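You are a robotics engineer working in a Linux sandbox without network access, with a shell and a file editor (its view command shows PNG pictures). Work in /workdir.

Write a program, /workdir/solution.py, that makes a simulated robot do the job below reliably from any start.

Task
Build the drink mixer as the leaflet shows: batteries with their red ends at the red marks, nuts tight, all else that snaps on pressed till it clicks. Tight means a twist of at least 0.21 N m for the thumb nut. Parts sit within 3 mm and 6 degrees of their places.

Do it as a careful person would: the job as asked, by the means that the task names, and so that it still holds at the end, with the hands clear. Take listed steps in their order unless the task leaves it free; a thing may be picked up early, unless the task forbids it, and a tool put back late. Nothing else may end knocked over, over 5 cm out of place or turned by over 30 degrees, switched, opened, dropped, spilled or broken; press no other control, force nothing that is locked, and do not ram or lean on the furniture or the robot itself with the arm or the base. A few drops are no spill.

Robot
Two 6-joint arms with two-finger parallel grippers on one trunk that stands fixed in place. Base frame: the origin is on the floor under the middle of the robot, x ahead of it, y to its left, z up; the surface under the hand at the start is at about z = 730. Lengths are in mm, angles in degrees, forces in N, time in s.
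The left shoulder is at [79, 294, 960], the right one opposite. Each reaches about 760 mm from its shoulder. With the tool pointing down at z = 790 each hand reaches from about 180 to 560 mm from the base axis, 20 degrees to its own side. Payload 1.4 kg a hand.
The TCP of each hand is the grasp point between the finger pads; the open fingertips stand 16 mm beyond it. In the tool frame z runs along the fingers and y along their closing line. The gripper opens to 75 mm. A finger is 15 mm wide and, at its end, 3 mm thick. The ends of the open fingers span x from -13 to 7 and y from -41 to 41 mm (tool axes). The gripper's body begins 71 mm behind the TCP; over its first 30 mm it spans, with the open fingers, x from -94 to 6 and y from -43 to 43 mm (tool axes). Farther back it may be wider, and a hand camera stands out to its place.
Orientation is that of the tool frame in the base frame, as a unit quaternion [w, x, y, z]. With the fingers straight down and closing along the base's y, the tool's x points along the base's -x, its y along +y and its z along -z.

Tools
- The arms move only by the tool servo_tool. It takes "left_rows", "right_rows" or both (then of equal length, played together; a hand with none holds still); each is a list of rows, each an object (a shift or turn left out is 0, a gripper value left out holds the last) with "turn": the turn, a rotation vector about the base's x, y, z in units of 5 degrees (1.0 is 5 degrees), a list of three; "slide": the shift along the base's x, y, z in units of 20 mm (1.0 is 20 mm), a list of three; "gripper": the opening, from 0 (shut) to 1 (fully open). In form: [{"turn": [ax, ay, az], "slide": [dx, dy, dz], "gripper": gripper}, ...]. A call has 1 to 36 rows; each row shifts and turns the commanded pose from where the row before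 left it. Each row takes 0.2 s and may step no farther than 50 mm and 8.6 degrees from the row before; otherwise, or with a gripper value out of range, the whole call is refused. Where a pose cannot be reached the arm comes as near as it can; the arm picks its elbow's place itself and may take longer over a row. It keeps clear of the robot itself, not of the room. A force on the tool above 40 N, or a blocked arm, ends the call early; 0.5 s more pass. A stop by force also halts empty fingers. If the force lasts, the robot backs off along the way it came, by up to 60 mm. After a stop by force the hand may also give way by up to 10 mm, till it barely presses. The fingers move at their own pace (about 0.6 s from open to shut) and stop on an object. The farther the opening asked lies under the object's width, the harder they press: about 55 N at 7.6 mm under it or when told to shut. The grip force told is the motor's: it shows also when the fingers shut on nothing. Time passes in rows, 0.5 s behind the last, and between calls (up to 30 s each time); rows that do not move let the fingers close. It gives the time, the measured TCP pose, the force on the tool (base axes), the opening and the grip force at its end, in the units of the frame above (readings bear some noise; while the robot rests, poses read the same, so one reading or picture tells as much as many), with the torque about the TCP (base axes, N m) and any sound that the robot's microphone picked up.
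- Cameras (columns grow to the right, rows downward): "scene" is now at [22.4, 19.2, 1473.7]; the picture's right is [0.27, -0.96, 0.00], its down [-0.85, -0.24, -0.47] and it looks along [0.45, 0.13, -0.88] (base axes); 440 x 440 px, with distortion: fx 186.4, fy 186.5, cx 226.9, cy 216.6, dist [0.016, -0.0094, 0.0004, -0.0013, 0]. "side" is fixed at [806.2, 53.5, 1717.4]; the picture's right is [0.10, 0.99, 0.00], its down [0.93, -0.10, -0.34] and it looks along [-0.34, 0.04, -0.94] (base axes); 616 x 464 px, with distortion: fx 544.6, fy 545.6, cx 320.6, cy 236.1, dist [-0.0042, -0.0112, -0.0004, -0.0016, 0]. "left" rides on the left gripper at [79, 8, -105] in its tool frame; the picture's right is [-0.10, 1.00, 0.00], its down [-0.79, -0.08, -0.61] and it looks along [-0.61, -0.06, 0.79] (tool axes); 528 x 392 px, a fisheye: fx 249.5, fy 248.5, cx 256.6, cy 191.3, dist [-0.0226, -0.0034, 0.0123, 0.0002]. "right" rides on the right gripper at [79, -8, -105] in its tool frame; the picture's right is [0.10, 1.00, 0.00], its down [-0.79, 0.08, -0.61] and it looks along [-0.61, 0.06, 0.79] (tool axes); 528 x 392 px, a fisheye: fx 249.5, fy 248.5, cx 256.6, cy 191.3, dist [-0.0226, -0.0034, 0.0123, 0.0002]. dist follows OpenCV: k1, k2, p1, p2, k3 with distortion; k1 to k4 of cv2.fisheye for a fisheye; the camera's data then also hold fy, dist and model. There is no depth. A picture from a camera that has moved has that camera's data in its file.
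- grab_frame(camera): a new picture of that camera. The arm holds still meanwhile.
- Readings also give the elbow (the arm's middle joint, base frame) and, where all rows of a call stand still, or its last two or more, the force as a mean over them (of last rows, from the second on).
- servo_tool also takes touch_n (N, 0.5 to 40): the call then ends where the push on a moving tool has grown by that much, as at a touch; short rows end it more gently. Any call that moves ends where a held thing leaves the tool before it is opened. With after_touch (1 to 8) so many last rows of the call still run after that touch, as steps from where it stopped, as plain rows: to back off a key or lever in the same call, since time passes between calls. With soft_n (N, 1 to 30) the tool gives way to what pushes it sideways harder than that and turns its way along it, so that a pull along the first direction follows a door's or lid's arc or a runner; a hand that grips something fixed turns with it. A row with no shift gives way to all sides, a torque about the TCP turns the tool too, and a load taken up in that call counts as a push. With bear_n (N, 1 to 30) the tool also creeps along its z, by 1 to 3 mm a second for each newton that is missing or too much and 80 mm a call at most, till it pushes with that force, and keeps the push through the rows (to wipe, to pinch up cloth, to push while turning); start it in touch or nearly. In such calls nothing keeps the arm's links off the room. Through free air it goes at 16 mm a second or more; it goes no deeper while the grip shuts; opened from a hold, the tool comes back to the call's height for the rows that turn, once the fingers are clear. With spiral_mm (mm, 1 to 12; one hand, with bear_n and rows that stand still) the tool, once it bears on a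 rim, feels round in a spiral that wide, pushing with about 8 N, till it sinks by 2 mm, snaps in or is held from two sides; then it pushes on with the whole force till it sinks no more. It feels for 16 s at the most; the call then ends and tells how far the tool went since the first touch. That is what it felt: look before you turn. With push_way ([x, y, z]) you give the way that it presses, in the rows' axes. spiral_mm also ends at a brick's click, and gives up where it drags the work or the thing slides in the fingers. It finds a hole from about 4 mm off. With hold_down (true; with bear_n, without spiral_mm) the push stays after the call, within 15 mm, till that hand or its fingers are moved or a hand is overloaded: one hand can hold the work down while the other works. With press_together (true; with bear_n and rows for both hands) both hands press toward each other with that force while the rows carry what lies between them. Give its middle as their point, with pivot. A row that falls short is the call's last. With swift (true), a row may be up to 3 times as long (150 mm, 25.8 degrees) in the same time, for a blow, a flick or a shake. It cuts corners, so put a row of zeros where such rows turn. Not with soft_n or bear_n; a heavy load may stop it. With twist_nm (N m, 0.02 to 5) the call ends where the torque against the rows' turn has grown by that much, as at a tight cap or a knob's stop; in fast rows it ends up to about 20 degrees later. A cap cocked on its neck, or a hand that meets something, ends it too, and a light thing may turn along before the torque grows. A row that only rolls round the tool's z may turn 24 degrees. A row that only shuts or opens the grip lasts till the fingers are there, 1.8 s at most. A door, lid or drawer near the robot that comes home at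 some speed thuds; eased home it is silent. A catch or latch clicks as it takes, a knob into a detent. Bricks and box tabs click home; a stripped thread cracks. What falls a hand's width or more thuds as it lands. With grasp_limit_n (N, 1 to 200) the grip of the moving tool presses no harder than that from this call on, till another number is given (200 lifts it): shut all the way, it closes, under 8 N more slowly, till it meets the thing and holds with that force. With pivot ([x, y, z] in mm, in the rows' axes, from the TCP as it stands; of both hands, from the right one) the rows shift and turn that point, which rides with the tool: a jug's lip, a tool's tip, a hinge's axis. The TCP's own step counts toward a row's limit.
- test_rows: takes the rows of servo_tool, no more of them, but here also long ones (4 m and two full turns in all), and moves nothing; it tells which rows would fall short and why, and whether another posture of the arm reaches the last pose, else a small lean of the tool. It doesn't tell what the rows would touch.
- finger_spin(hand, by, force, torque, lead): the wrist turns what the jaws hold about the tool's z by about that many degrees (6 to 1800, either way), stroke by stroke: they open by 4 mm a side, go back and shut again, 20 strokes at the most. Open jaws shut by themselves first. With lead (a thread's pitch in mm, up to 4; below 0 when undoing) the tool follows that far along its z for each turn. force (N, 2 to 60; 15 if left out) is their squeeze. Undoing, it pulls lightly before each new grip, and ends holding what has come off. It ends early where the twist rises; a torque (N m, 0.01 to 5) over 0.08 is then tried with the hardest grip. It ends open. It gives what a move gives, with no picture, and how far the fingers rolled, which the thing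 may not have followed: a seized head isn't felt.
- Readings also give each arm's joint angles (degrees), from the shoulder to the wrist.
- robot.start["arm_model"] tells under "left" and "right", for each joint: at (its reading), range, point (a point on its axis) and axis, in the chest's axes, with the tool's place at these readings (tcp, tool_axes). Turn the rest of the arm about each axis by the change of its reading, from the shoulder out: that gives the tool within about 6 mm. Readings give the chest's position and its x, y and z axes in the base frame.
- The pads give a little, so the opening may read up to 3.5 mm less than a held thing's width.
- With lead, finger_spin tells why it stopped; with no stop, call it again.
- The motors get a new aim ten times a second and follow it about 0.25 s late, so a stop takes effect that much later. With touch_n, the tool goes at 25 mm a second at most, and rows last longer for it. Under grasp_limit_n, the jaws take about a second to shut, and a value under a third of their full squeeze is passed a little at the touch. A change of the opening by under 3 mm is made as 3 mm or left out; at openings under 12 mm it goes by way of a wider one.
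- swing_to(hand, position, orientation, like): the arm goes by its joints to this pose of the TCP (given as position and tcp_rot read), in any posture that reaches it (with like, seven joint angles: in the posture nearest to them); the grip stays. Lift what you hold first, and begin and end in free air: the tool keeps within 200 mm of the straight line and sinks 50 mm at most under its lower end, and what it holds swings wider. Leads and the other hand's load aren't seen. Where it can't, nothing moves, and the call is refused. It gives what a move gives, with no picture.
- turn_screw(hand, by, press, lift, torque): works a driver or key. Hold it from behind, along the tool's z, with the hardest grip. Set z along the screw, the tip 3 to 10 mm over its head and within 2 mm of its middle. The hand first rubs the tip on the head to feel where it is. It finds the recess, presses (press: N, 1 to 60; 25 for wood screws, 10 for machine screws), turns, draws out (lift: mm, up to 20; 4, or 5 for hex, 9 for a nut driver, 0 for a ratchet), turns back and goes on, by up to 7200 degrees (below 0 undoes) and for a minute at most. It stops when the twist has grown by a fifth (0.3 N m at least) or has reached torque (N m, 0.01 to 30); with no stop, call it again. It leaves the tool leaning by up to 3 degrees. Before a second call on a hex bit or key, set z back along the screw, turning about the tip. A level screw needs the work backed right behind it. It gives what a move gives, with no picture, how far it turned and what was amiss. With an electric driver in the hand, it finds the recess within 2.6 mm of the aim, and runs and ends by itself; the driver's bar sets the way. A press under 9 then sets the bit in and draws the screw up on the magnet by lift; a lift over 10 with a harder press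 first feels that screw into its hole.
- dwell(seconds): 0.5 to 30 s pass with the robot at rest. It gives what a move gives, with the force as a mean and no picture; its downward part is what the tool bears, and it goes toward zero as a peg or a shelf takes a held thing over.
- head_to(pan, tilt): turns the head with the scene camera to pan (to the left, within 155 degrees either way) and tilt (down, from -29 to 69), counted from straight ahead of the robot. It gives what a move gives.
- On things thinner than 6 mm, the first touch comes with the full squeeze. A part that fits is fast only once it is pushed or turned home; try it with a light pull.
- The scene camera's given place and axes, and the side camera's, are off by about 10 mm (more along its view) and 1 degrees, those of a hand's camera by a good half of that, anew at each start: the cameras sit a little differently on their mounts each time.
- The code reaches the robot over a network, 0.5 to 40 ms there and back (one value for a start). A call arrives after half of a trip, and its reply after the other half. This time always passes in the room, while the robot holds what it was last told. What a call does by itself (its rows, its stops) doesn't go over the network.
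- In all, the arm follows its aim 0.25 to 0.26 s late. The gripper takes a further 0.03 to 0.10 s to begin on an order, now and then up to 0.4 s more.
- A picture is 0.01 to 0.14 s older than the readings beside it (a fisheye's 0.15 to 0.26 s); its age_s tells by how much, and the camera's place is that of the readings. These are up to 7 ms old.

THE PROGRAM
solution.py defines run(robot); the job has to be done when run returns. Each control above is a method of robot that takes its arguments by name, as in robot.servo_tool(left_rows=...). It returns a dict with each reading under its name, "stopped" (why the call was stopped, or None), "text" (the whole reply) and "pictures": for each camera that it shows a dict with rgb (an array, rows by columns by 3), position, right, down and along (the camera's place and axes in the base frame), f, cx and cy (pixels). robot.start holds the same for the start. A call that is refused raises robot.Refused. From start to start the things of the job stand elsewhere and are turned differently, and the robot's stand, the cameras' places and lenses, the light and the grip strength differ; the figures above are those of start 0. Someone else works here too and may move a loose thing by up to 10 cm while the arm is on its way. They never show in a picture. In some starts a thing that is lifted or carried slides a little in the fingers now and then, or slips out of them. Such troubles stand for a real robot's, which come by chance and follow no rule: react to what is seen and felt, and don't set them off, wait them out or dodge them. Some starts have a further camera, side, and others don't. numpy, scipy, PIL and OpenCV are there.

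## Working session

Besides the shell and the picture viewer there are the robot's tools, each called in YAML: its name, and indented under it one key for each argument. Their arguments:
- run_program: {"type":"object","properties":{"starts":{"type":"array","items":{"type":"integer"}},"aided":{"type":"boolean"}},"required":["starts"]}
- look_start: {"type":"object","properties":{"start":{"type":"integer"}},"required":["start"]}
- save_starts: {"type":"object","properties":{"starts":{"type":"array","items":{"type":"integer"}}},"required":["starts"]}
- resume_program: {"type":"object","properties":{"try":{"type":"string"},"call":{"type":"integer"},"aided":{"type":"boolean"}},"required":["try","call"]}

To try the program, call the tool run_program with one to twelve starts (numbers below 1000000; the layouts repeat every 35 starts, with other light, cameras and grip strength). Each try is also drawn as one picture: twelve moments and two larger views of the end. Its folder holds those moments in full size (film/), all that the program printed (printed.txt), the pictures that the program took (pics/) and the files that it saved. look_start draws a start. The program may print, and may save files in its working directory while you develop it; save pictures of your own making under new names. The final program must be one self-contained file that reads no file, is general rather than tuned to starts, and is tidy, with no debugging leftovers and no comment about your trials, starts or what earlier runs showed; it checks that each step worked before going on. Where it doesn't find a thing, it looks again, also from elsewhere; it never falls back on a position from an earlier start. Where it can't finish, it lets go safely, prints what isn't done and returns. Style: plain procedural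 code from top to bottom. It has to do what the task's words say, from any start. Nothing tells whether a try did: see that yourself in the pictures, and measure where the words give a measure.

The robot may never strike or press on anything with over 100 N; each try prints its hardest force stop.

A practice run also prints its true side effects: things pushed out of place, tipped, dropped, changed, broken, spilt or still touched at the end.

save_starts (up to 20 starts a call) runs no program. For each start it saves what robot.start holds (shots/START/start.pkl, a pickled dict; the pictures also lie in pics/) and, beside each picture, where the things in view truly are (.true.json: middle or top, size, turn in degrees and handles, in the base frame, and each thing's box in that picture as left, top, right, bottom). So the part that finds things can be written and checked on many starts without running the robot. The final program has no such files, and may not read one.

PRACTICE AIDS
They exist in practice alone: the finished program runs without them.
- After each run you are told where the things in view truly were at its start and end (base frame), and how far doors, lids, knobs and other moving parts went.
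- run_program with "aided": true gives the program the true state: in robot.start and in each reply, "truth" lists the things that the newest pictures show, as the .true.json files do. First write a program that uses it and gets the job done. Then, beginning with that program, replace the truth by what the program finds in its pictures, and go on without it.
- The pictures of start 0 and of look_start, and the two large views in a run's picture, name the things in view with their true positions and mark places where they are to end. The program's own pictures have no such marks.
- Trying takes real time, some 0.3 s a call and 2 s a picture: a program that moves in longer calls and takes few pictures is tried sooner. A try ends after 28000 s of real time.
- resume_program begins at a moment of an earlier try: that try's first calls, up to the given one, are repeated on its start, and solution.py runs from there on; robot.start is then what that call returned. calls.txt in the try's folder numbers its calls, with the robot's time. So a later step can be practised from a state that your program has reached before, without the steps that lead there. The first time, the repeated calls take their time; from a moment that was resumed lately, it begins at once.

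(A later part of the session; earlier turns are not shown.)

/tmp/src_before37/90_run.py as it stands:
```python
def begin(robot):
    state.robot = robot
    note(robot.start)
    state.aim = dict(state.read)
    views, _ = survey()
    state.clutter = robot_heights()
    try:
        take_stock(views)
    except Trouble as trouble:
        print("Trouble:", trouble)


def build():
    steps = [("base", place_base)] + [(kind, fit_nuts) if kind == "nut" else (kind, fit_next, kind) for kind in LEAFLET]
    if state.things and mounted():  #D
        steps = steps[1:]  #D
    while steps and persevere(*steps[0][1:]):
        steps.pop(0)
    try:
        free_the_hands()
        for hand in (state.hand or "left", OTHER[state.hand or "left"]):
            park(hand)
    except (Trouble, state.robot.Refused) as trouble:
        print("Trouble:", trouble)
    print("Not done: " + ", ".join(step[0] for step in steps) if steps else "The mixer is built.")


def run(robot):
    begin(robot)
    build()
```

View /workdir/v/a.png

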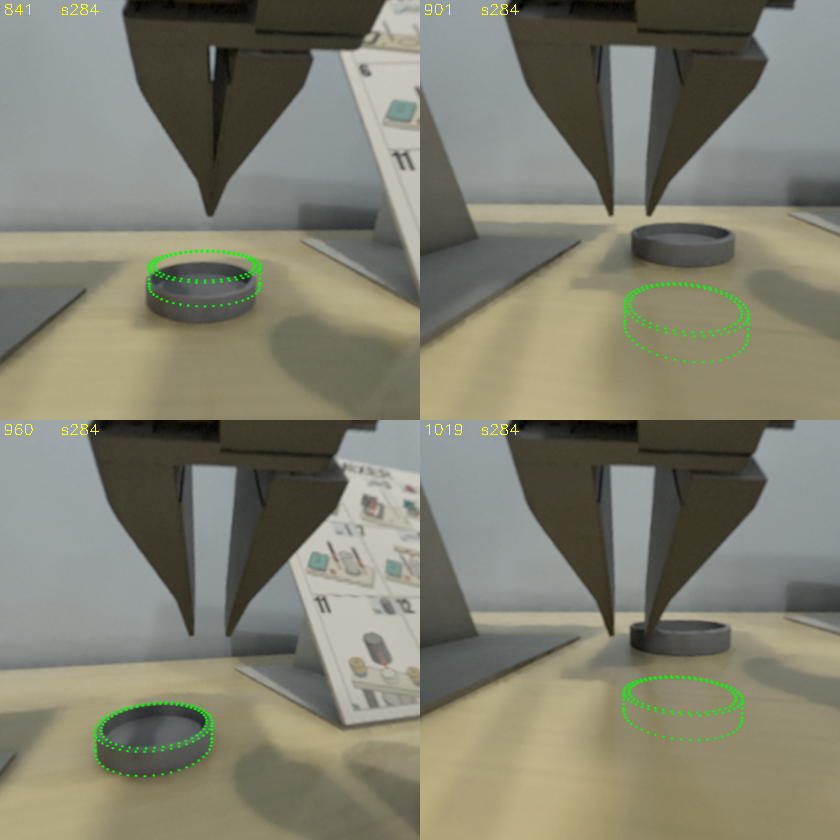

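```bash
cd /workdir && cat src/90_run.py && cat src/80_planning.py
```

```text
def begin(robot):
    state.robot = robot
    note(robot.start)
    state.aim = dict(state.read)
    views = survey()
    state.clutter = robot_heights()
    try:
        take_stock(views)
    except Trouble as trouble:
        print("Trouble:", trouble)


def build():
    steps = [("base", place_base)] + [(kind, fit_nuts) if kind == "nut" else (kind, fit_next, kind) for kind in LEAFLET]
    if state.things and mounted():  #D
        steps = steps[1:]  #D
    while steps and persevere(*steps[0][1:]):
        steps.pop(0)
    try:
        free_the_hands()
        for hand in (state.hand or "left", OTHER[state.hand or "left"]):
            park(hand)
    except (Trouble, state.robot.Refused) as trouble:
        print("Trouble:", trouble)
    print("Not done: " + ", ".join(step[0] for step in steps) if steps else "The mixer is built.")


def run(robot):
    begin(robot)
    build()
# ---------------------------------------------------------------- choosing what to do

COMFORT = 34
RAKE_POINTS = {"dish": (4, 12, 17), "bridge": (-4, 0), "battery": (-18, -13), "cover": (0, 3), "ring": (-6, 0), "nut": (-5, 0), "knob": (-5,), "cap": (-9,)}
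NUISANCE = {"whisk": 40, "beaker": 25, "sleeve": 1000, "tray": 1000, "peg": 1000}


def movable():
    return [thing for thing in loose() if thing["kind"] != "sleeve"]


def suspects(place, things):
    """Groups of the things near a place that may be what hinders the hand, the smallest first."""
    near = sorted(things, key=lambda thing: norm(thing["T"][:2, 3] - place[:2]))
    return [[]] + [[thing] for thing in near[:6]] + [near[:count] for count in (2, 4, 8) if count <= len(near)]


def merit(kind, way, *eases):
    """A chain of moves is about as good as its tightest one; a hold that has failed counts less."""
    return min(eases) + 0.4 * np.mean(eases) - 7 * state.failed.count((kind, way))


def best_ways(ways, count):
    """The easiest few ways of each hand."""
    return [way for hand in SIDE for way in sorted((way for way in ways if way[0] == hand), key=ways.get, reverse=True)[:count]]


def free_spots(thing, base, keep_free):
    """Poses on the bare table with room for this part, the roomy and near ones first; tall parts keep away from the base."""
    kind = thing["kind"]
    free = state.bare & (state.clutter <= TABLE) & ~keep_free
    for other in all_but(thing):
        free &= ~footprint(other, 0)
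    distance = cv2.distanceTransform(free.astype(np.uint8), cv2.DIST_L2, 5) * CELL
    rests = [yawed(yaw) for yaw in (range(0, 180, 45) if kind in OBLONG else [0]) if kind != "battery"]
    rests += [yawed(yaw) @ RESTS[kind][-1] for yaw in range(0, 360, 45) if tilt_of(thing["T"]) > 45]
    spots = [shifted(rest, place) for place in lattice(range(230, 530, 35), range(-455, 456, 35), [TABLE]) for rest in rests]
    rooms = [distance[cells(apply(T, LOADS[kind]))].min() for T in spots]
    busy = apply(base, lattice((-86, -4, 104), [0], [0]))
    costs = [0.05 * norm(T[:3, 3] - thing["T"][:3, 3]) + 0.05 * norm(T[:2, 3] - [340, 0]) - min(space, 40)
             + 0.006 * MIDDLES[kind][2] * max(0, 210 - norm(busy - T[:3, 3]).min()) for T, space in zip(spots, rooms)]
    return [spots[k] for k in np.argsort(costs) if rooms[k] > 14]


def plan_move(thing, picks, base, keep_free):
    """The best way to a spot from which the part can later go to its seat: merit, way, and the spot as it is put there."""
    kind, maps = thing["kind"], room(thing)
    later, at_seat = {}, room(the_base(), *movable(), thing, also=[{"kind": "base", "T": base}])
    for seat in free_seats(kind):
        for way, result in ways_to(kind, base @ seat, at_seat, seat=True).items():
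            later[way] = max(result, later.get(way, result))
    best = (-99, None, None)
    for tried, T in enumerate(free_spots(thing, base, keep_free)):
        if best[0] > min(1.4 * best_ease(later), 1.4 * best_ease(picks) + 5, 45) - tried / 8:
            break
        puts = ways_to(kind, T, maps, best_ways(picks, 3))
        again = ways_to(kind, T, maps, best_ways(later, 4)) if puts else {}
        then = max((min(again[way][0], later[way][0]) for way in again), default=-20)
        if puts and not again and kind != "battery":
            then += best_ease(ways_to(kind, T, maps, [way for way in later if HOLDS[kind][way[1]]["tilt"] > 40])) / 2
        for way, (ease_there, turn) in puts.items():
            score = merit(kind, way, min(picks[way][0], ease_there) + 5, then)
            if score > best[0]:
                best = (score, way, T @ yawed(turn))
    return best


def stances(thing, toward):
    """Where and how the shut fingertips can take a part along: a bonus, their place, and their tilt, roll and turn.
    Round parts are pressed behind their middle, lest they tip; a battery is rolled under a finger's flat side, or hooked."""
    kind = thing["kind"]
    middle, skin = apply(thing["T"], MIDDLES[kind]), apply(grounded(kind, thing["T"]), SKINS[kind])
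    rolls, level = kind == "battery", skin[:, 2].max() - {"battery": 8, "dish": 6, "bridge": 6}.get(kind, 3)
    for tilt, roll, turn in lattice((15, 35, 45, 52, 58, 63, 68)[3 * rolls:], (90, -90, 60, -60, 0)[:5 - 3 * rolls], (0, 12, -12)):
        for rank, near in enumerate(RAKE_POINTS[kind]):
            yield 8 * (abs(roll) == 90 and kind != "bridge") - 3 * rank, np.r_[(middle + toward * near)[:2], level], tilt, roll, turn
    for tilt, roll, turn in lattice((25, 35, 45, 52), [0], (0, 12, -12, 24, -24)) if rolls else []:
        behind = ((skin - middle) @ toward).min() - 9 - tilt / 6
        yield 0, np.r_[(middle + toward * behind)[:2], TABLE + 2], tilt, roll, turn


def plan_rake(thing, maps):
    """The best way to draw a part toward the robot with the fingertips: its merit, the hand, the tool's pose and the pull."""
    kind = thing["kind"]
    if kind not in RAKE_POINTS:
        return None
    middle, rolls = apply(thing["T"], MIDDLES[kind]), kind == "battery"
    hand = min(SIDE, key=lambda hand: reach(hand, middle))
    heading = bearing(hand, middle)
    toward = -rot([0, 0, heading])[:, 0]
    pulls = [rot([0, 0, turn]) @ toward * length for length in ((40,) if rolls else (90, 60, 35)) for turn in (0, 30, -30, 60, -60)[:5 - 2 * rolls]]
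    pulls = [pull for pull in pulls if all(maps[2][footprint(thing, 0, drawn(thing, pull * share))].max() < TABLE + 9 for share in (0.35, 0.7, 1))]
    gains = [np.clip(best_ease(ways_to(kind, drawn(thing, pull), maps)), 0, 30) + 0.1 * pull @ toward for pull in pulls]
    order, options = np.argsort(gains)[::-1], []
    for bonus, point, tilt, roll, turn in stances(thing, toward):
        T = fingertips_at(point, pointing(heading + turn, tilt, roll))
        there = ease(hand, T, 0, maps, 30)
        k = next((k for k in order if there >= 0 and min(ease(hand, shifted(T, pulls[k] * share), 0, maps, 30, True) for share in (0.5, 1)) >= 0), None)
        if k is not None:
            options.append((there + gains[k] + bonus, hand, T, pulls[k]))
    return max(options, key=lambda option: option[0], default=None)


def move_away(thing, base, keep_free, depth=0):
    """Puts a part where it is out of the way and handy; else draws it nearer, or first moves what hinders either."""
    kind, front = thing["kind"], shifted(thing["T"], [-100, 0, 0])
    groups = suspects(thing["T"][:3, 3] - [50, 0, 0], [other for other in movable() if other is not thing and depth < 2])
    for raking, least in ((False, 14), (True, 55), (False, 6), (True, 0), (False, 0)):
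        for hindering in groups:
            maps = room(thing, *hindering)
            picks = {} if raking else ways_to(kind, thing["T"], maps)
            drawing = raking and plan_rake(thing, maps)
            if (drawing[0] if drawing else best_ease(picks)) < least:
                continue
            if hindering:
                return move_away(hindering[0], base, keep_free | footprint(thing, 70) | footprint(thing, 70, front), depth + 1)
            if drawing:
                trace("RAKE", kind, thing["T"][:2, 3], drawing[1], "tilt %d" % tilt_of(drawing[2] @ pose(R=DOWN)), drawing[3], "ease %d" % drawing[0])  #D
                return rake(drawing[1], thing, *drawing[2:])
            return relocate(thing, picks, *plan_move(thing, picks, base, keep_free)[1:])
    raise Trouble(f"the {kind} cannot be reached")


def relocate(thing, picks, way, T):
    if way is None:
        raise Trouble(f"no room to put the {thing['kind']} down")
    trace("MOVE", thing["kind"], thing["T"][:2, 3], "to", T[:2, 3], way, "tilt", HOLDS[thing["kind"]][way[1]]["tilt"], "ease %d" % picks[way][0])  #D
    state.failed.append((thing["kind"], way))
    pick(way[0], thing, way[1], picks[way][1])
    set_down(way[0], T)
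    state.failed.pop()
    thing["moves"] = thing.get("moves", 0) + 1


def strain(base):
    """How awkward it is to work on the base at this pose."""
    near, far = np.sort([[reach(hand, place) for place in apply(base, lattice((-86, -4, 104), [0], [0]))] for hand in SIDE], 0)
    return 0.5 * (near - 470).clip(0).sum() + 0.12 * (far - 540).clip(0).sum()


def best_ease(ways):
    return max(ways.values(), default=[-50])[0]


def access(thing, maps):
    """How well the hands get at a part, from 0 to 60."""
    picking = 4.3 * best_ease(ways_to(thing["kind"], thing["T"], maps))
    return 60 if picking >= 60 else min(60, max(picking, (plan_rake(thing, maps) or [0])[0]))


def cramp(base, far):
    """How much the things that stay where they are hinder the work low on the base at this pose, and how much the mixer shields far parts."""
    there = [{"kind": "base", "T": base}]
    maps = room(the_base(), *movable(), also=there)
    cost = sum(2 * max(0, 26 - best_ease(ways_to(kind, base @ seat, maps, seat=True))) for kind in ("battery", "knob") for seat in LEAFLET[kind].seats)
    there += [{"kind": kind, "T": base @ LEAFLET[kind].seats[0]} for kind in ("bridge", "motor")]
    maps, covered = room(the_base(), *movable(), also=there), sweep(base)
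    return cost + sum(2 * (unshielded - access(thing, maps)) for thing, unshielded in far if not lies_on(thing, covered))


def sweep(goal):
    """The table that the base slides over on its way to this pose."""
    base = the_base()
    covered = footprint(base, 16, goal)
    for share in (0.2, 0.4, 0.6, 0.8):
        covered |= footprint(base, 8, between(base["T"], goal, share))
    return covered & ~footprint(base, 0)


def lies_on(thing, covered):
    return covered[cells(apply(thing["T"], LOADS[thing["kind"]]))].any()


def in_the_way(covered):
    return [thing for thing in state.things[1:] if lies_on(thing, covered)]


def drag_ways(goal, grips, maps):
    """Those of the grips that stay in reach and clear all the way to the goal."""
    for share in (1, 0.66, 0.33):
        there = ways_to("base", between(the_base()["T"], goal, share), maps, list(grips))
        grips = {way: min(grips[way], there[way]) for way in there}
    return grips


def plan_base():
    """Where the base is best worked on, if not where it stands."""
    base, maps = the_base(), room(the_base(), *movable())
    grips = ways_to("base", base["T"], room(*movable()))
    grips = {way: grips[way] for way in best_ways(grips, 8)}
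    goals = [yawed(yaw_of(base["T"]) + turn, base["T"][:3, 3] + shift) for turn in (0, -12, 12, -24, 24, -40, 40, -60, 60)
             for shift in lattice(range(0, -261, -20), range(-120, 121, 20), [0])]
    costs = [strain(T) + 25 + 0.05 * norm(gap(base["T"], T)[0]) + 0.4 * norm(gap(base["T"], T)[1]) for T in goals]
    far = [(thing, access(thing, maps)) for thing in movable() if min(reach(hand, thing["T"][:3, 3]) for hand in SIDE) > 580]
    least, best = strain(base["T"]) + cramp(base["T"], far), None
    for k in np.argsort(costs):
        if costs[k] >= least or not grips:
            break
        covered = sweep(goals[k])
        cost = costs[k] + sum(NUISANCE.get(thing["kind"], 15) for thing in in_the_way(covered))
        if cost < least and (covered & (state.clutter > TABLE + 40)).sum() < 40:
            cost += 3 * max(0, 26 - best_ease(drag_ways(goals[k], grips, maps)))
            cost += cramp(goals[k], far) if cost < least else 0
            if cost < least:
                least, best = cost, goals[k]
    trace("BASE", base["T"][:2, 3], "%.0f" % yaw_of(base["T"]), "strain %d" % strain(base["T"]), "cost %d" % least, best is not None and (best[:2, 3], int(yaw_of(best))))  #D
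    return best


def place_base():
    """One move toward having the base where the hands reach all over it; what lies in its way is put aside first."""
    base = the_base()
    if "goal" not in base:
        base["goal"] = plan_base()
    if base["goal"] is None or norm(np.concatenate(gap(base["T"], base["goal"]))) < 20:
        return True
    covered, box = sweep(base["goal"]), apply(between(base["T"], base["goal"], 0.5), [-86, 0, 0])
    if in_the_way(covered):
        move_away(min(in_the_way(covered), key=lambda thing: thing["T"][0, 3]), base["goal"], covered)
        return False
    for least in (18, 0):
        for hindering in suspects(box - [60, 0, 0], movable()):
            ways = drag_ways(base["goal"], ways_to("base", base["T"], room(*hindering)), room(base, *hindering))
            if best_ease(ways) >= least:
                if hindering:
                    move_away(hindering[0], base["goal"], covered | footprint(hindering[0], 70))
                else:
                    drag_base(*max(ways, key=lambda way: merit("base", way, ways[way][0])))
                return False
    return True


def clear_seats(kind):
    """Moves a loose part that keeps the hand from a seat. Tells whether there was one."""
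    base = the_base()
    for seat in free_seats(kind):
        T = base["T"] @ seat
        now = best_ease(ways_to(kind, T, room(), seat=True))
        for hindering in suspects(T[:3, 3], [thing for thing in movable() if thing.get("moves", 0) < 2])[1:] if now < 24 else []:
            if best_ease(ways_to(kind, T, room(*hindering), seat=True)) > now + 5:
                move_away(max(hindering, key=lambda thing: MIDDLES[thing["kind"]][2]), base["T"], footprint(base, 70))
                return True
    return False


def fetch_shielded():
    """Moves a part that the mixer, once it has grown, would shield from the hands. Tells whether there was one."""
    base = the_base()["T"]
    grown = [{"kind": kind, "T": base @ seat} for kind in ("beaker", "sleeve", "bridge", "motor") for seat in LEAFLET[kind].seats]
    now, later = room(*movable()), room(*movable(), also=grown)
    for thing in movable():
        if thing["kind"] != "beaker" and not thing.get("moves") and access(thing, later) < access(thing, now) - 5:
            trace("SHIELDED", thing["kind"], access(thing, later), access(thing, now))  #D
            move_away(thing, base, footprint(the_base(), 30))
            return True
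    return False


def check_seated(kind):
    """Takes a close look at a part that was found lying in a seat. Tells whether there was one."""
    for thing, seat in itertools.product(loose(kind), free_seats(kind)):
        home = the_base()["T"] @ seat
        off = inv(home) @ thing["T"]
        ways = norm(off[:3, 3]) < 10 and tilt_of(off) < 12 and not thing.get("checked") and ways_to(kind, home, room(thing), seat=True)
        if ways:
            hand, n = max(ways, key=ways.get)
            thing["grip"], turn = HOLDS[kind][n], ways[hand, n][1]
            work_with(hand, thing["grip"]["width"] + LEAFLET[kind].spare)
            travel(hand, raised(home @ yawed(turn) @ thing["grip"]["G"], 30 + max(gap(home, thing["T"])[0][2], 0)))
            finish(hand, thing, seat, turn, False)
            return True
    return False


def fit_next(kind):
    """One move toward having all parts of this kind on the base. Tells whether they all are."""
    if not free_seats(kind):
        return True
    if not loose(kind):
        raise Trouble(f"no {kind} is to be seen")
    if check_seated(kind) or clear_seats(kind) or (kind == "beaker" and fetch_shielded()):
        return False
    base, nowhere, jobs, reachable = the_base()["T"], np.zeros(MAP_SIZE, bool), [], []
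    for thing in loose(kind):
        maps = room(thing)
        picks = ways_to(kind, thing["T"], maps)
        reachable.append((best_ease(picks) - 10 * thing.get("moves", 0), thing))
        for seat in free_seats(kind):
            for way, (ease_there, turn) in ways_to(kind, base @ seat, maps, list(picks), True).items():
                jobs.append((merit(kind, way, picks[way][0], ease_there), thing, picks, way, seat, turn))
    score, thing, picks, way, seat, turn = max(jobs, key=lambda job: job[0], default=[-99] + [None] * 5)
    if thing is None or (best_ease(picks) < 14 and not thing.get("moves") and kind != "sleeve"):
        thing = thing or max(reachable, key=lambda pair: pair[0])[1]
        if thing.get("moves", 0) > 2:
            raise Trouble(f"the {kind} cannot be brought to its place")
        move_away(thing, base, nowhere)
        return False
    if score < COMFORT and thing.get("moves", 0) < 2:
        better, *move = plan_move(thing, picks, base, nowhere)
        if better > score + {"sleeve": 10, "whisk": 16}.get(kind, 4) + 6 * thing.get("moves", 0):
            relocate(thing, picks, *move)
            return False
    trace("JOB", kind, thing["T"][:2, 3], seat[:2, 3], way, "tilt", HOLDS[kind][way[1]]["tilt"], picks[way][1], turn, "merit %d" % score)  #D
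    state.failed.append((kind, way))
    pick(way[0], thing, way[1], picks[way][1])
    mount(way[0], thing, seat, turn)
    if "seat" in thing:
        state.failed.pop()
    return not free_seats(kind)


def fit_nuts():
    """One move toward having both nuts on and tight. Tells whether they are."""
    slack = [nut for nut in mounted("nut") if not nut.get("tight")]
    if slack:
        tighten(slack[0])
    else:
        fit_next("nut")
    return sum(bool(nut.get("tight")) for nut in mounted("nut")) == 2


def free_the_hands():
    """Puts down what is held, or lets go of it where it is if it does not come away, and takes the hands up."""
    hand, thing = state.hand, state.held
    if thing and (thing["kind"] == "base" or thing["snags"] > 1 or not is_holding(hand)):
        release(hand, 8)
    elif thing:
        thing["snags"] += 1
        back_out(hand)
        way = (hand, next(n for n, grip in enumerate(HOLDS[thing["kind"]]) if grip is thing["grip"]))
        _, way, T = plan_move(thing, {way: (30, 0)}, the_base()["T"], np.zeros(MAP_SIZE, bool))
        if way is None:
            raise Trouble(f"no room to put the {thing['kind']} down")
        set_down(hand, T)
    for hand in SIDE:
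        back_out(hand)


def persevere(step, *args):
    """Repeats a step till it is done; after any trouble the hands are freed and the table is looked over anew."""
    troubles, unsure = 0, not state.things
    for _ in range(40):
        try:
            if unsure:
                free_the_hands()
                take_stock(look_around())
                unsure = False
            checkpoint_now()  #D
            if step(*args):
                return True
        except (Trouble, ValueError, state.robot.Refused) as trouble:
            print("Trouble:", trouble)
            trace_trouble(trouble)  #D
            troubles, unsure = troubles + 1, True
            if troubles > 12:
                break
    return False
```

```bash
cd /workdir && cat src/60_paths.py
```

```text
# ---------------------------------------------------------------- keeping clear
# The room is a map of heights. Each margin has its own copy, widened and raised by that much.

CELL, MAP_CORNER, MAP_SIZE = 2.0, np.array([-40.0, -800.0]), (520, 800)
MARGINS = (0, 2, 4, 7, 10, 15, 22)
TIP = surface(finger(1, 0)[:1], 4)
FINGER = surface(finger(1, 0)[1:], 7)
FINGER = FINGER[FINGER[:, 2] < -6]
HAND_BODY = np.vstack([surface(PALM[:1] + CAMERA, 8), surface(PALM[1:], 12)])
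MOTOR = surface(WRIST_MOTOR, 9)
SIGHT = np.linspace([79, 0, -105], [12, 0, -8], 40)
BALL = surface([drum(-20, 20, 36)], 22)
LOADS = {kind: surface(shape, 7) for kind, shape in SHAPES.items()}


def cells(points):
    index = ((points[..., :2] - MAP_CORNER) / CELL).astype(int)
    return index[..., 0].clip(0, MAP_SIZE[0] - 1), index[..., 1].clip(0, MAP_SIZE[1] - 1)


def disc(radius):
    steps = np.arange(-int(radius), int(radius) + 1)
    return (np.hypot(steps[:, None], steps) <= radius + 0.01).astype(np.uint8)


def robot_heights():
    """The robot's own beam and shoulders; the arms keep off them by their readings, so these errors are added."""
    x, y = MAP_CORNER[:, None, None] + CELL * np.indices(MAP_SIZE)
    reads = [(hand, pose([260, side, 780], pointing(0, 0))) for hand in SIDE for side in (0, 250 * SIDE[hand])]
    off = np.max([apply(true_flange(hand, T, state.errors[hand], 0), [0, 0, -80]) - apply(T, [0, 0, -80]) for hand, T in reads], 0)
    beam = (860 + off[2]) * ((x < 164 + off[0]) & (np.abs(y) < 430))
    return np.maximum(beam, 1030 * (np.hypot(x - 60, np.abs(y) - 300) < 55)).astype(np.float32)


def map_clutter(views):
    """The heights of all that is not a known thing, and where the table top is bare.
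    Space is free where pictures look through it at the table or at a known thing, or where only known things hide it."""
    x, y = (corner + 2 * CELL * (np.arange(size // 2) + 0.5) for corner, size in zip(MAP_CORNER, MAP_SIZE))
    sights = []
    for view in views:
        wood = cv2.erode(is_wood(view).astype(np.uint8), np.ones((2, 2)))
        sight = np.where(np.isfinite(view["depth"]), view["depth"] + 4, np.where(wood, 1e4, -1))
        sights.append(sight.astype(np.float32) * view["field"] * view["clear"])
    heights = np.full((len(x), len(y)), TABLE + 280, np.float32)
    for z in TABLE + np.array([160, 130, 100, 80, 60, 45, 32, 22, 14, 7, 0]):
        sight, away = np.swapaxes([laid_out(view, sight, x, y, z) for view, sight in zip(views, sights)], 0, 1)
        heights[((sight > away).sum(0) >= 2) | ((sight > 0).sum(0) >= 3 + 1.5 * (sight < 0).sum(0))] = z
    heights = cv2.resize(ndimage.median_filter(heights, 3), MAP_SIZE[::-1], interpolation=cv2.INTER_NEAREST)
    for thing in state.things:
        heights[footprint(thing, 2)] = TABLE
    bare = cv2.morphologyEx((heights == TABLE).astype(np.uint8), cv2.MORPH_OPEN, disc(4))
    edge = ndimage.median_filter(bare.argmax(0), 151).clip(None, 170)
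    heights[np.arange(MAP_SIZE[0])[:, None] < edge + 3] = TABLE
    heights[(heights < TABLE + 25) & (cv2.dilate(robot_heights(), disc(12)) > 0)] = TABLE
    return np.maximum(heights, robot_heights()), (bare > 0) & (np.arange(MAP_SIZE[0])[:, None] > edge)


def footprint(thing, margin, T=None):
    covered = np.zeros(MAP_SIZE, np.uint8)
    i, j = cells(apply(thing["T"] if T is None else T, LOADS[thing["kind"]]))
    cv2.fillConvexPoly(covered, cv2.convexHull(np.c_[j, i]), 1)
    return cv2.dilate(covered, disc(margin / CELL)) > 0


def all_but(*without):
    return [thing for thing in state.things if not any(thing is other for other in without)]


def grounded(kind, T):
    """This pose, raised if the part would reach into the table."""
    return raised(T, max(0, TABLE + 0.3 - apply(T, LOADS[kind])[:, 2].min()) if kind != "base" else 0)


def room(*without, also=()):
    """The height maps of all that stands about, save these things."""
    heights = state.clutter.copy()
    for thing in [*all_but(*without), *also]:
        points = apply(thing["T"], SKINS[thing["kind"]])
        np.maximum.at(heights, cells(points), points[:, 2].astype(np.float32))
    return np.array([cv2.dilate(heights, disc(margin / CELL)) + 0.7 * margin for margin in MARGINS])


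def joints(hand, T):
    """The true joint angles for a true pose."""
    return inverse(hand, inv(state.foot[hand]) @ T)


def joint_slack(hand, q):
    """How many degrees the joints have left; the elbow is kept from going straight."""
    return min(joint_room(q - state.offsets[hand]), q[2] - state.offsets[hand][2] - 27)


def arm(hand, q):
    """The tool's pose and points along the middle of the arm, from the elbow to the fingers."""
    T, places, axes = forward(hand, q)
    hand_points = apply(T, [(-44, 0, -120), (-60, 0, -75), (-10, 30, -75), (-10, -30, -75), (-10, 0, -20), (80, 0, -105)])
    spine = np.vstack([np.linspace(places[2], places[3], 6), places[4], apply(T, [-44, 0, -205]), places[4] + 60 * SIDE[hand] * axes[4], hand_points])
    return state.foot[hand] @ T, apply(state.foot[hand], spine)


def margin_of(maps, points):
    i, j = cells(points)
    passed = (points[:, 2] > maps[:, i, j]).all(1)
    return MARGINS[passed.sum() - 1] if passed[0] else -1


def clearances(hand, q, width, maps):
    """How far the fingertips, and how far the rest of the arm, keep from the room."""
    T, spine = arm(hand, q)
    tips, fingers = (apply(T, np.vstack([half + [0, width / 2, 0], half * [1, -1, 1] - [0, width / 2, 0]])) for half in (TIP, FINGER))
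    outward, up = unit(spine[8] - spine[6]), unit(spine[5] - spine[6])
    motor = apply(pose(spine[6], np.c_[up, np.cross(outward, up), outward]), MOTOR)
    rest = np.vstack([fingers, apply(T, HAND_BODY), motor, (spine[3:8, None] + BALL).reshape(-1, 3)])
    return margin_of(maps, tips) if tips[:, 2].min() > TABLE else -1, min(margin_of(maps, rest), 2 * (rest[:, 2].min() - TABLE))


def clearance(hand, q, width, maps, load, other):
    """How far the arm, and the points of its load, keep from the room and from the other arm's spine."""
    T, spine = arm(hand, q)
    ends = apply(T, np.vstack([[0, 0, 16]] + ([] if load is None else [load])))
    return min(*clearances(hand, q, width, maps), margin_of(maps, ends), ends[:, 2].min() - TABLE, norm(spine[:, None] - other).min() - 95)


def spine_of(hand):
    return arm(hand, joints(hand, tool(hand)))[1]


def swing(hand, first, last):
    """Joint angles on the straight way between two postures, about 15 mm of the hand's travel apart."""
    return np.linspace(first, last, math.ceil(norm((last - first) * [9, 8, 7, 4, 3, 2]) / 15) + 2)


def route(hand, goal, maps, width, load):
    """Postures that lead to the goal well clear of everything, or None."""
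    start, other = tool(hand), spine_of(OTHER[hand])
    ends = [joints(hand, start), joints(hand, goal)]
    limits = JOINT_LOW + state.offsets[hand] + [3, 3, 10, 3, 3, 3], JOINT_HIGH + state.offsets[hand] - 3
    tight = [(T[:3, 3], clearance(hand, q, width, maps, load, other)) for T, q in zip((start, goal), ends)]
    homes = [pose([x, y * SIDE[hand], z], pointing(0, tilt)) for x, y, z, tilt in
             ((300, 300, 1010, 0), (380, 150, 1050, 25), (420, 300, 1080, 35), (380, 450, 1040, 20))]
    for T in (start, goal):
        back = -rot([0, 0, bearing(hand, T[:3, 3])])[:, 0]
        steps = [UP * up + back * inward for up, inward in ((50, 0), (110, 0), (110, 70), (190, 30), (190, 130), (20, 90), (280, 110))]
        homes += [shifted(T, step) for step in steps + [-70 * T[:3, 2]]]
    stops = ends + [joints(hand, T).clip(*limits) for T in homes]
    lengths = np.array([[len(swing(hand, a, b)) + 3.0 for b in stops] for a in stops])
    for margin in (22, 15, 10, 4):
        costs, checked = lengths.copy(), set()
        while True:
            total, before = sparse.csgraph.dijkstra(costs, indices=1, return_predecessors=True)
            if total[0] > 1e5:
                break
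            chain = [0]
            while chain[-1] != 1:
                chain.append(before[chain[-1]])
            for a, b in zip(chain, chain[1:]):
                if (a, b) not in checked and not all(
                        clearance(hand, q, width, maps, load, other) >=
                        min([margin] + [max(0, norm(arm(hand, q)[0][:3, 3] - at) - 25) / 4 + least - 3 for at, least in tight])
                        for q in swing(hand, stops[a], stops[b])):
                    costs[a, b] = costs[b, a] = 1e6
                    break
                checked.add((a, b))
            else:
                return [stops[k] for k in chain]
    return None


def back_out(hand):
    """Takes the hand straight up to where it last came in from free air."""
    relax(hand)
    rise = state.way_out[hand] - tool(hand)[2, 3]
    if rise > 6:
        follow(hand, [raised(tool(hand), rise)], 10)
    state.way_out[hand] = 0


def withdraw(hand, maps):
    """Feels a short way out of a tight spot, upward or back along the fingers, whichever leaves more room."""
    T = tool(hand)
    ways = [[shifted(T, way * length) for length in (10, 25, 40, 60)] for way in (UP, unit(UP - T[:3, 2]), -T[:3, 2])]
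    best = max(ways, key=lambda way: sum(sum(clearances(hand, joints(hand, step), state.width[hand], maps)) for step in way))
    follow(hand, best, 10, touch_n=8)


def travel(hand, goal, maps=None):
    """Takes the hand, and what it holds, through free air to the goal."""
    back_out(hand)
    held = state.held if hand == state.hand else None
    load = held and apply(inv(held["G"]), LOADS[held["kind"]])
    maps = room(held) if maps is None else maps
    for _ in range(4):
        stops = route(hand, goal, maps, state.width[hand], load)
        if stops is None:
            withdraw(hand, maps)
            continue
        rows, last = [], state.read[hand]
        for first, then in zip(stops, stops[1:]):
            path = [as_read(hand, arm(hand, q)[0]) for q in swing(hand, first, then)[::-2][::-1]]
            rows += rows_along(last, path, 40) + [{}]
            last = path[-1]
        servo(hand, rows)
        state.aim[hand] = state.read[hand]
        if state.reply["stopped"]:
            raise Trouble("stopped on the way")
        if norm(gap(tool(hand), goal)[0]) < 15:
            state.way_out[hand] = goal[2, 3]
            return
    raise Trouble("no clear way")


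def park(hand):
    if norm(gap(tool(hand), mirrored(hand, *PARK))[0]) > 30:
        travel(hand, mirrored(hand, *PARK))


def work_with(hand, width):
    """Parks the other hand and sets this one's empty fingers, where they have room, to a width."""
    park(OTHER[hand])
    back_out(hand)
    state.hand, maps, q = hand, room(), joints(hand, tool(hand))
    if min(min(clearances(hand, q, passed, maps)) for passed in np.linspace(state.width[hand], width, 6)) < 4:
        park(hand)
    jaws(hand, width)
```

```bash
cd /workdir && cat src/75_handling.py
```

```text
# ---------------------------------------------------------------- handling the parts

PECKS = [(0, 0), (-2.3, 0), (2.3, 0), (-1.2, 2), (-1.2, -2), (1.2, 2), (1.2, -2), (0, 0), (-4.5, 0), (4.5, 0),
         (0, 3.8), (0, -3.8), (-3.5, 2), (-3.5, -2), (3.5, 2), (3.5, -2), (-2.3, 4), (2.3, -4), (2.3, 4), (-2.3, -4)]
LENGTHWISE_PECKS = [(0, 0), (-1.7, 0), (1.7, 0), (-3.4, 0), (3.4, 0), (0, 0), (-5, 0), (5, 0)]
SHALLOW, WHISK_NECK = 9, 9.5
NUT_SEAT, NUT_PITCH, NUT_TORQUE = 159, 1.25, 0.42


def grasp(hand, thing, n, turn):
    """Brings the fingers round a thing, looking on the way, and shuts them."""
    kind, grip = thing["kind"], HOLDS[thing["kind"]][n]
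    thing["T"] = thing["T"] @ yawed(turn)
    lift = lift_at(kind, thing["T"])
    state.handled.add(kind)
    work_with(hand, grip["width"] + ROOM_TO_OPEN)
    travel(hand, raised(thing["T"] @ grip["G"], lift))
    views = [look(hand)]
    refit(thing, views)
    settle(hand, raised(thing["T"] @ grip["G"], lift - 3), 2.5)
    for up, within in ((20, 1.5), (0, 0.8)):
        follow(hand, [raised(thing["T"] @ grip["G"], up + 2)], 12)
        settle(hand, raised(thing["T"] @ grip["G"], up), within)
        views.append(look(hand))
        refit(thing, views)
    settle(hand, thing["T"] @ grip["G"], 1.2)
    jaws(hand, 0)
    off = inv(tool(hand)) @ thing["T"] @ grip["G"]
    thing.update(grip=grip, snags=0, G=grip["G"] @ inv(pose(off[:3, 3] * [1, 0, 1], rot(rotvec(off) * [0, 1, 0]))))
    state.held = thing
    trace("  shut", kind, off[:3, 3], rotvec(off), "w", state.width[hand])  #D
    if not is_holding(hand):
        release(hand, ROOM_TO_OPEN)
        raise Trouble(f"the fingers missed the {kind}")


def pick(hand, thing, n, turn):
    grasp(hand, thing, n, turn)
    if thing["kind"] == "sleeve" and abs(thing["T"][2, 3] - TABLE - 8) < 4 and tilt_of(thing["T"]) < 10:
        state.things.append({"kind": "peg", "T": pose([*thing["T"][:2, 3], TABLE])})
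    check_hold(hand, lifted=False)
    back_out(hand)
    check_hold(hand)


def release(hand, spare):
    relax(hand)
    thing, state.held = state.held, None
    thing["T"] = tool(hand) @ inv(thing["G"])
    jaws(hand, max(thing["grip"]["width"], state.width[hand]) + spare)


def set_down(hand, T):
    """Sets the held part down on the table at this pose."""
    thing = state.held
    travel(hand, raised(T @ thing["G"], lift_at(thing["kind"], T)))
    check_hold(hand)
    follow(hand, [raised(T @ thing["G"], 9)], 10)
    settle(hand, raised(T @ thing["G"], 6), 1.2)
    lower(hand, raised(T @ thing["G"], -4), most=5)
    release(hand, ROOM_TO_OPEN)
    thing["T"] = shifted(T, (thing["T"][:3, 3] - T[:3, 3]) * [1, 1, 0])
    back_out(hand)
    refit(thing, [look(hand)])


def rake(hand, thing, T, pull):
    """Sets the shut fingertips on a part, or into it, at this pose, and draws it along."""
    offset = T[:3, 3] - thing["T"][:3, 3]
    state.handled.add(thing["kind"])
    work_with(hand, 0)
    travel(hand, raised(T, 30))
    refit(thing, [look(hand)])
    T = pose([*(thing["T"][:3, 3] + offset)[:2], T[2, 3]], T[:3, :3])
    settle(hand, raised(T, 12), 1.5)
    if lower(hand, T, most=18) > 13:
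        raise Trouble("the fingertips land too high")
    press(hand, 4, apply(tool(hand), [0, 0, 16]))
    start = tool(hand)
    for _ in range(3):
        left = (pull - gap(start, tool(hand))[0]) * [1, 1, 0]
        if left @ unit(pull) < 8 or not servo(hand, rows_along(pose(), [pose(left * min(1, 45 / norm(left)))], 6) + [{}]):
            break
    thing["T"] = drawn(thing, gap(start, tool(hand))[0] * [1, 1, 0])
    trace("  raked", *gap(start, tool(hand)), state.reply[hand + "_wrist_force"])  #D
    back_out(hand)
    refit(thing, [look(hand)], 16)


def drawn(thing, pull):
    """Where a part ends when the fingertips on it move so far: one that lies on its side rolls half as far."""
    across = np.cross(UP, thing["T"][:3, 2])
    return shifted(thing["T"], pull - across * (across @ pull) / 2)


def drag_base(hand, n):
    """Takes the base by its battery box and slides it to its goal."""
    base = the_base()
    grasp(hand, base, n, 0)
    goal = base["goal"] @ base["G"]
    goal[2, 3] = tool(hand)[2, 3]
    steer(hand, [goal], 8)
    for _ in range(3):
        shift, turn = gap(tool(hand), goal)
        servo(hand, rows_along(pose(), [pose(shift.clip(-15, 15) * [1, 1, 0], rot(turn.clip(-5, 5) * [0, 0, 1]))], 8) + [{}])
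    release(hand, ROOM_TO_OPEN)
    box = apply(tool(hand), base["grip"]["pinch"])
    flat = yawed(yaw_of(base["T"]), [0, 0, TABLE])
    put_base(shifted(flat, (box - apply(flat @ inv(base["T"]), box)) * [1, 1, 0]))
    back_out(hand)
    refit_base(look(hand), 20)


def over(seat, up, aside=(0, 0, 0)):
    """The tool's pose that has the held part so far above its seat."""
    return shifted(the_base()["T"] @ seat @ state.held["G"], UP * up + aside)


def touch(hand, seat, entry, offset):
    """Lets the part down on its guide, off the middle along and across the fingers. Gives the height above the seat that it comes to."""
    closing = tool(hand)[:3, 1] * [1, 1, 0]
    aside = offset[0] * np.cross(closing, UP) + offset[1] * closing
    relax(hand)
    steer(hand, [over(seat, entry + 7, (tool(hand)[:3, 3] - over(seat, 0)[:3, 3]) * [1, 1, 0])])
    settle(hand, over(seat, entry + 5, aside), 1.0)
    height = entry - 7 + lower(hand, over(seat, entry - 7, aside))
    trace("  touch", offset, "%.1f" % (height - entry), part_at(hand, seat))  #D
    if not is_holding(hand):
        raise Trouble(f"the {state.held['kind']} was knocked out of the fingers")
    return height


def enter(hand, seat, entry):
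    """Tries spot after spot till the part sinks past its guide's rim."""
    pecks = LENGTHWISE_PECKS if state.held["kind"] == "battery" else PECKS
    return any(touch(hand, seat, entry, offset) < entry - (4.5 if entry > 6 else 2.2) for offset in pecks)


def sink(hand, seat, height):
    """Lowers the part along its guide. Gives how far above this height it stays."""
    return lower(hand, over(seat, height, (tool(hand)[:3, 3] - over(seat, 0)[:3, 3]) * [1, 1, 0]))


def press_home(hand, at, snaps):
    """Presses down through this point, harder and harder, till a snap is heard."""
    point = apply(inv(tool(hand)), at)
    for newtons in (9, 13, 17, 21, 25, 29):
        if state.snaps > snaps or not press(hand, newtons, apply(tool(hand), point)):
            break
        trace("  press", newtons, tool(hand)[:3, 3], state.reply[hand + "_wrist_force"])  #D
    relax(hand)
    return state.snaps > snaps


def fingertips_at(point, R):
    """The tool's pose, with these axes, at which the shut fingers' lowest part is at this point."""
    tips = np.vstack([TIP, TIP * [1, -1, 1]]) @ R.T
    return pose(point - tips[tips[:, 2] < tips[:, 2].min() + 1].mean(0), R)


def push_home(hand, thing):
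    """Presses a part that lies in its seat with the shut fingertips. Tells whether it snapped."""
    top = np.r_[apply(thing["T"], MIDDLES[thing["kind"]])[:2], apply(thing["T"], SKINS[thing["kind"]])[:, 2].max()]
    T, snaps = fingertips_at(top, tool(hand)[:3, :3]), state.snaps
    jaws(hand, 0)
    settle(hand, raised(T, 7), 1.0)
    lower(hand, raised(T, -4))
    press_home(hand, top, snaps)
    follow(hand, [raised(T, 25)], 8)
    return state.snaps > snaps


def insert(hand, seat):
    """Takes the held part from above its seat all the way in; the height of a shallow guide's rim is felt first.
    Tells whether it got there; it may still have to snap."""
    kind, snaps = state.held["kind"], state.snaps
    how = LEAFLET[kind]
    travel(hand, over(seat, how.entry + HOVER))
    refit_base(check_hold(hand))
    follow(hand, [over(seat, how.entry + 10)], 10)
    settle(hand, over(seat, how.entry + 8), 1.2)
    refit_base(check_hold(hand))
    if how.entry < SHALLOW:
        seat = raised(seat, max(touch(hand, seat, how.entry, (6, 0)) - how.entry, -2))
    if not enter(hand, seat, how.entry):
        return False
    if kind == "whisk" and (sink(hand, seat, WHISK_NECK + 5) > 3 or not enter(hand, seat, WHISK_NECK)):
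        return False
    height = sink(hand, seat, -5) - 5
    trace("  down %.1f" % height, part_at(hand, seat))  #D
    middle = apply(tool(hand) @ inv(state.held["G"]), MIDDLES[kind])
    if how.snaps:
        return height < 11 and (press_home(hand, middle, snaps) or height < 6)
    if height > 3.5:
        press(hand, 9, middle)
        trace("  pushed", part_at(hand, seat))  #D
        relax(hand)
        height = sink(hand, seat, -5) - 5
    if kind == "beaker" and height < 4.5:
        relax(hand)
        settle(hand, over(seat, height + 2), 0.6)
        trace("  centred", part_at(hand, seat))  #D
    return height < 4.5 + how.entry / 45


def centre(hand, thing, seat):
    """Shifts a part that has play in its seat till it is seen to stand in the middle."""
    kind, grip, aside = thing["kind"], thing["grip"], np.zeros(3)
    for tried in range(4):
        sits_at(thing, seat, look(hand))
        home = the_base()["T"] @ seat
        off = (apply(thing["T"], MIDDLES[kind]) - apply(home, MIDDLES[kind])) * [1, 1, 0]
        trace("  centre", off)  #D
        if not 1.3 + 0.3 * tried < norm(off) < 7:
            break
        aside -= 0.7 * off * (tried > 0)
        follow(hand, [shifted(home @ grip["G"], off + 4 * UP)], 8)
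        settle(hand, shifted(home @ grip["G"], off), 0.7)
        jaws(hand, 0)
        thing["G"], state.held = grip["G"], thing
        settle(hand, shifted(tool(hand), aside - off + 2 * UP), 0.5)
        release(hand, LEAFLET[kind].spare)
        follow(hand, [raised(tool(hand), 30)], 8)


def mount(hand, thing, seat, turn):
    """Seats the held part, lets go and looks whether it sits."""
    snaps = state.snaps
    if not any(insert(hand, seat @ yawed(turn)) for _ in range(2)):
        raise Trouble(f"the {thing['kind']} does not go in")
    release(hand, LEAFLET[thing["kind"]].spare)
    follow(hand, [raised(tool(hand), 30)], 8)
    finish(hand, thing, seat, turn, state.snaps > snaps)


def finish(hand, thing, seat, turn, snapped):
    """Looks whether a part sits; one that has yet to snap is pressed home first."""
    if thing["kind"] == "beaker":
        centre(hand, thing, seat @ yawed(turn))
    thing["checked"] = True
    sits = sits_at(thing, seat, look(hand))
    if LEAFLET[thing["kind"]].snaps and not snapped:
        snapped = push_home(hand, thing)
        sits = sits_at(thing, seat, look(hand)) and (snapped or state.snaps > sum(LEAFLET[part["kind"]].snaps for part in mounted()))
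    if sits:
        thing.update(seat=seat, T=the_base()["T"] @ seat)


def widest_stroke(nut):
    """The hand, the hold and the first and last angle of the best clockwise stroke on a nut: long, upright and with a bent elbow."""
    maps, strokes = room(nut), []
    for hand, grip in itertools.product(SIDE, HOLDS["nut"]):
        poses = [nut["T"] @ yawed(turn) @ grip["G"] for turn in ANY_TURN]
        free = [min(joint_slack(hand, joints(hand, raised(T, up))) for up in (-8, 0)) > 7 and ease(hand, T, 37, maps, 20, True) >= 0 for T in poses]
        bends = [min(joints(hand, T)[2] - state.offsets[hand][2], 52) for T in poses]
        for first, steps in itertools.product(range(len(poses)), range(2, 13)):
            passed = range(first - steps, first + 1)
            if all(free[k] for k in passed):
                score = 15 * steps - 2 * grip["tilt"] + 5 * min(bends[k] for k in passed) + 20 * (hand == state.hand)
                strokes.append((score, hand, grip, 15 * first, 15 * (first - steps)))
    if not strokes:
        raise Trouble("no room to turn the nut")
    return max(strokes, key=lambda stroke: stroke[0])[1:]


def twist(hand, T, degrees, **options):
    """Commands a further clockwise turn about this pose's axis."""
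    steps = np.linspace(0, degrees, math.ceil(degrees / 5) + 1)[1:]
    path = [as_read(hand, T @ yawed(-step) @ inv(T) @ tool(hand)) for step in steps]
    return servo(hand, rows_along(state.read[hand], path, 20), **options)


def pull_tight(hand, T, room_left):
    """Turns on by small steps, as far as there is room, till the nut bears the torque."""
    torques = [0]
    for _ in range(int(min(room_left, 45) / 3)):
        if not twist(hand, T, 3) or not servo(hand, [{}, {}]):
            break
        torques.append(state.reply[hand + "_torque"][2])
        if min(torques[-2:]) > NUT_TORQUE - 0.05 and np.mean(torques[-2:]) > NUT_TORQUE:
            trace("  tight", np.array(torques) * 100)  #D
            return True
    trace("  not tight", np.array(torques) * 100)  #D
    return False


def tighten(nut):
    """Screws a nut down stroke by stroke till it is tight."""
    hand, grip, first, last = widest_stroke(nut)
    trace("TIGHTEN", hand, grip["tilt"], first, last)  #D
    work_with(hand, 37)
    travel(hand, raised(nut["T"] @ yawed(first) @ grip["G"], 20))
    free = True
    for stroke in range(int(4000 / (first - last))):
        if stroke % 4 == 0 or not free:
            refit_base(look(hand))
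        T = nut["T"]
        settle(hand, T @ yawed(first) @ grip["G"], 1.0)
        jaws(hand, 0)
        if abs(state.width[hand] - grip["width"]) > 3:
            jaws(hand, 37)
            del nut["seat"]
            raise Trouble("the nut is off its post")
        start = tool(hand)
        free = servo(hand, [row([0, 0, -3])]) and twist(hand, T, first - last, twist_nm=0.2)
        turned = (yaw_of(start @ inv(tool(hand))) + 30) % 360 - 30
        trace("  stroke", stroke, "%.0f" % turned, (inv(T) @ tool(hand) @ inv(grip["G"]))[:3, 3], nut["seat"][2, 3], state.reply[hand + "_torque"])  #D
        nut["tight"] = not free and pull_tight(hand, T, first - last - turned + 5)
        relax(hand)
        jaws(hand, 37)
        nut["seat"] = raised(nut["seat"], max(-NUT_PITCH * turned / 360, NUT_SEAT - nut["seat"][2, 3]))
        put_base(the_base()["T"])
        if nut["tight"]:
            return
        now = first - (yaw_of(start @ inv(tool(hand))) + 30) % 360 + 30
        follow(hand, [nut["T"] @ yawed(turn) @ grip["G"] for turn in [*np.arange(now, first, 7), first]], 25)
    raise Trouble("the nut does not get tight")
```

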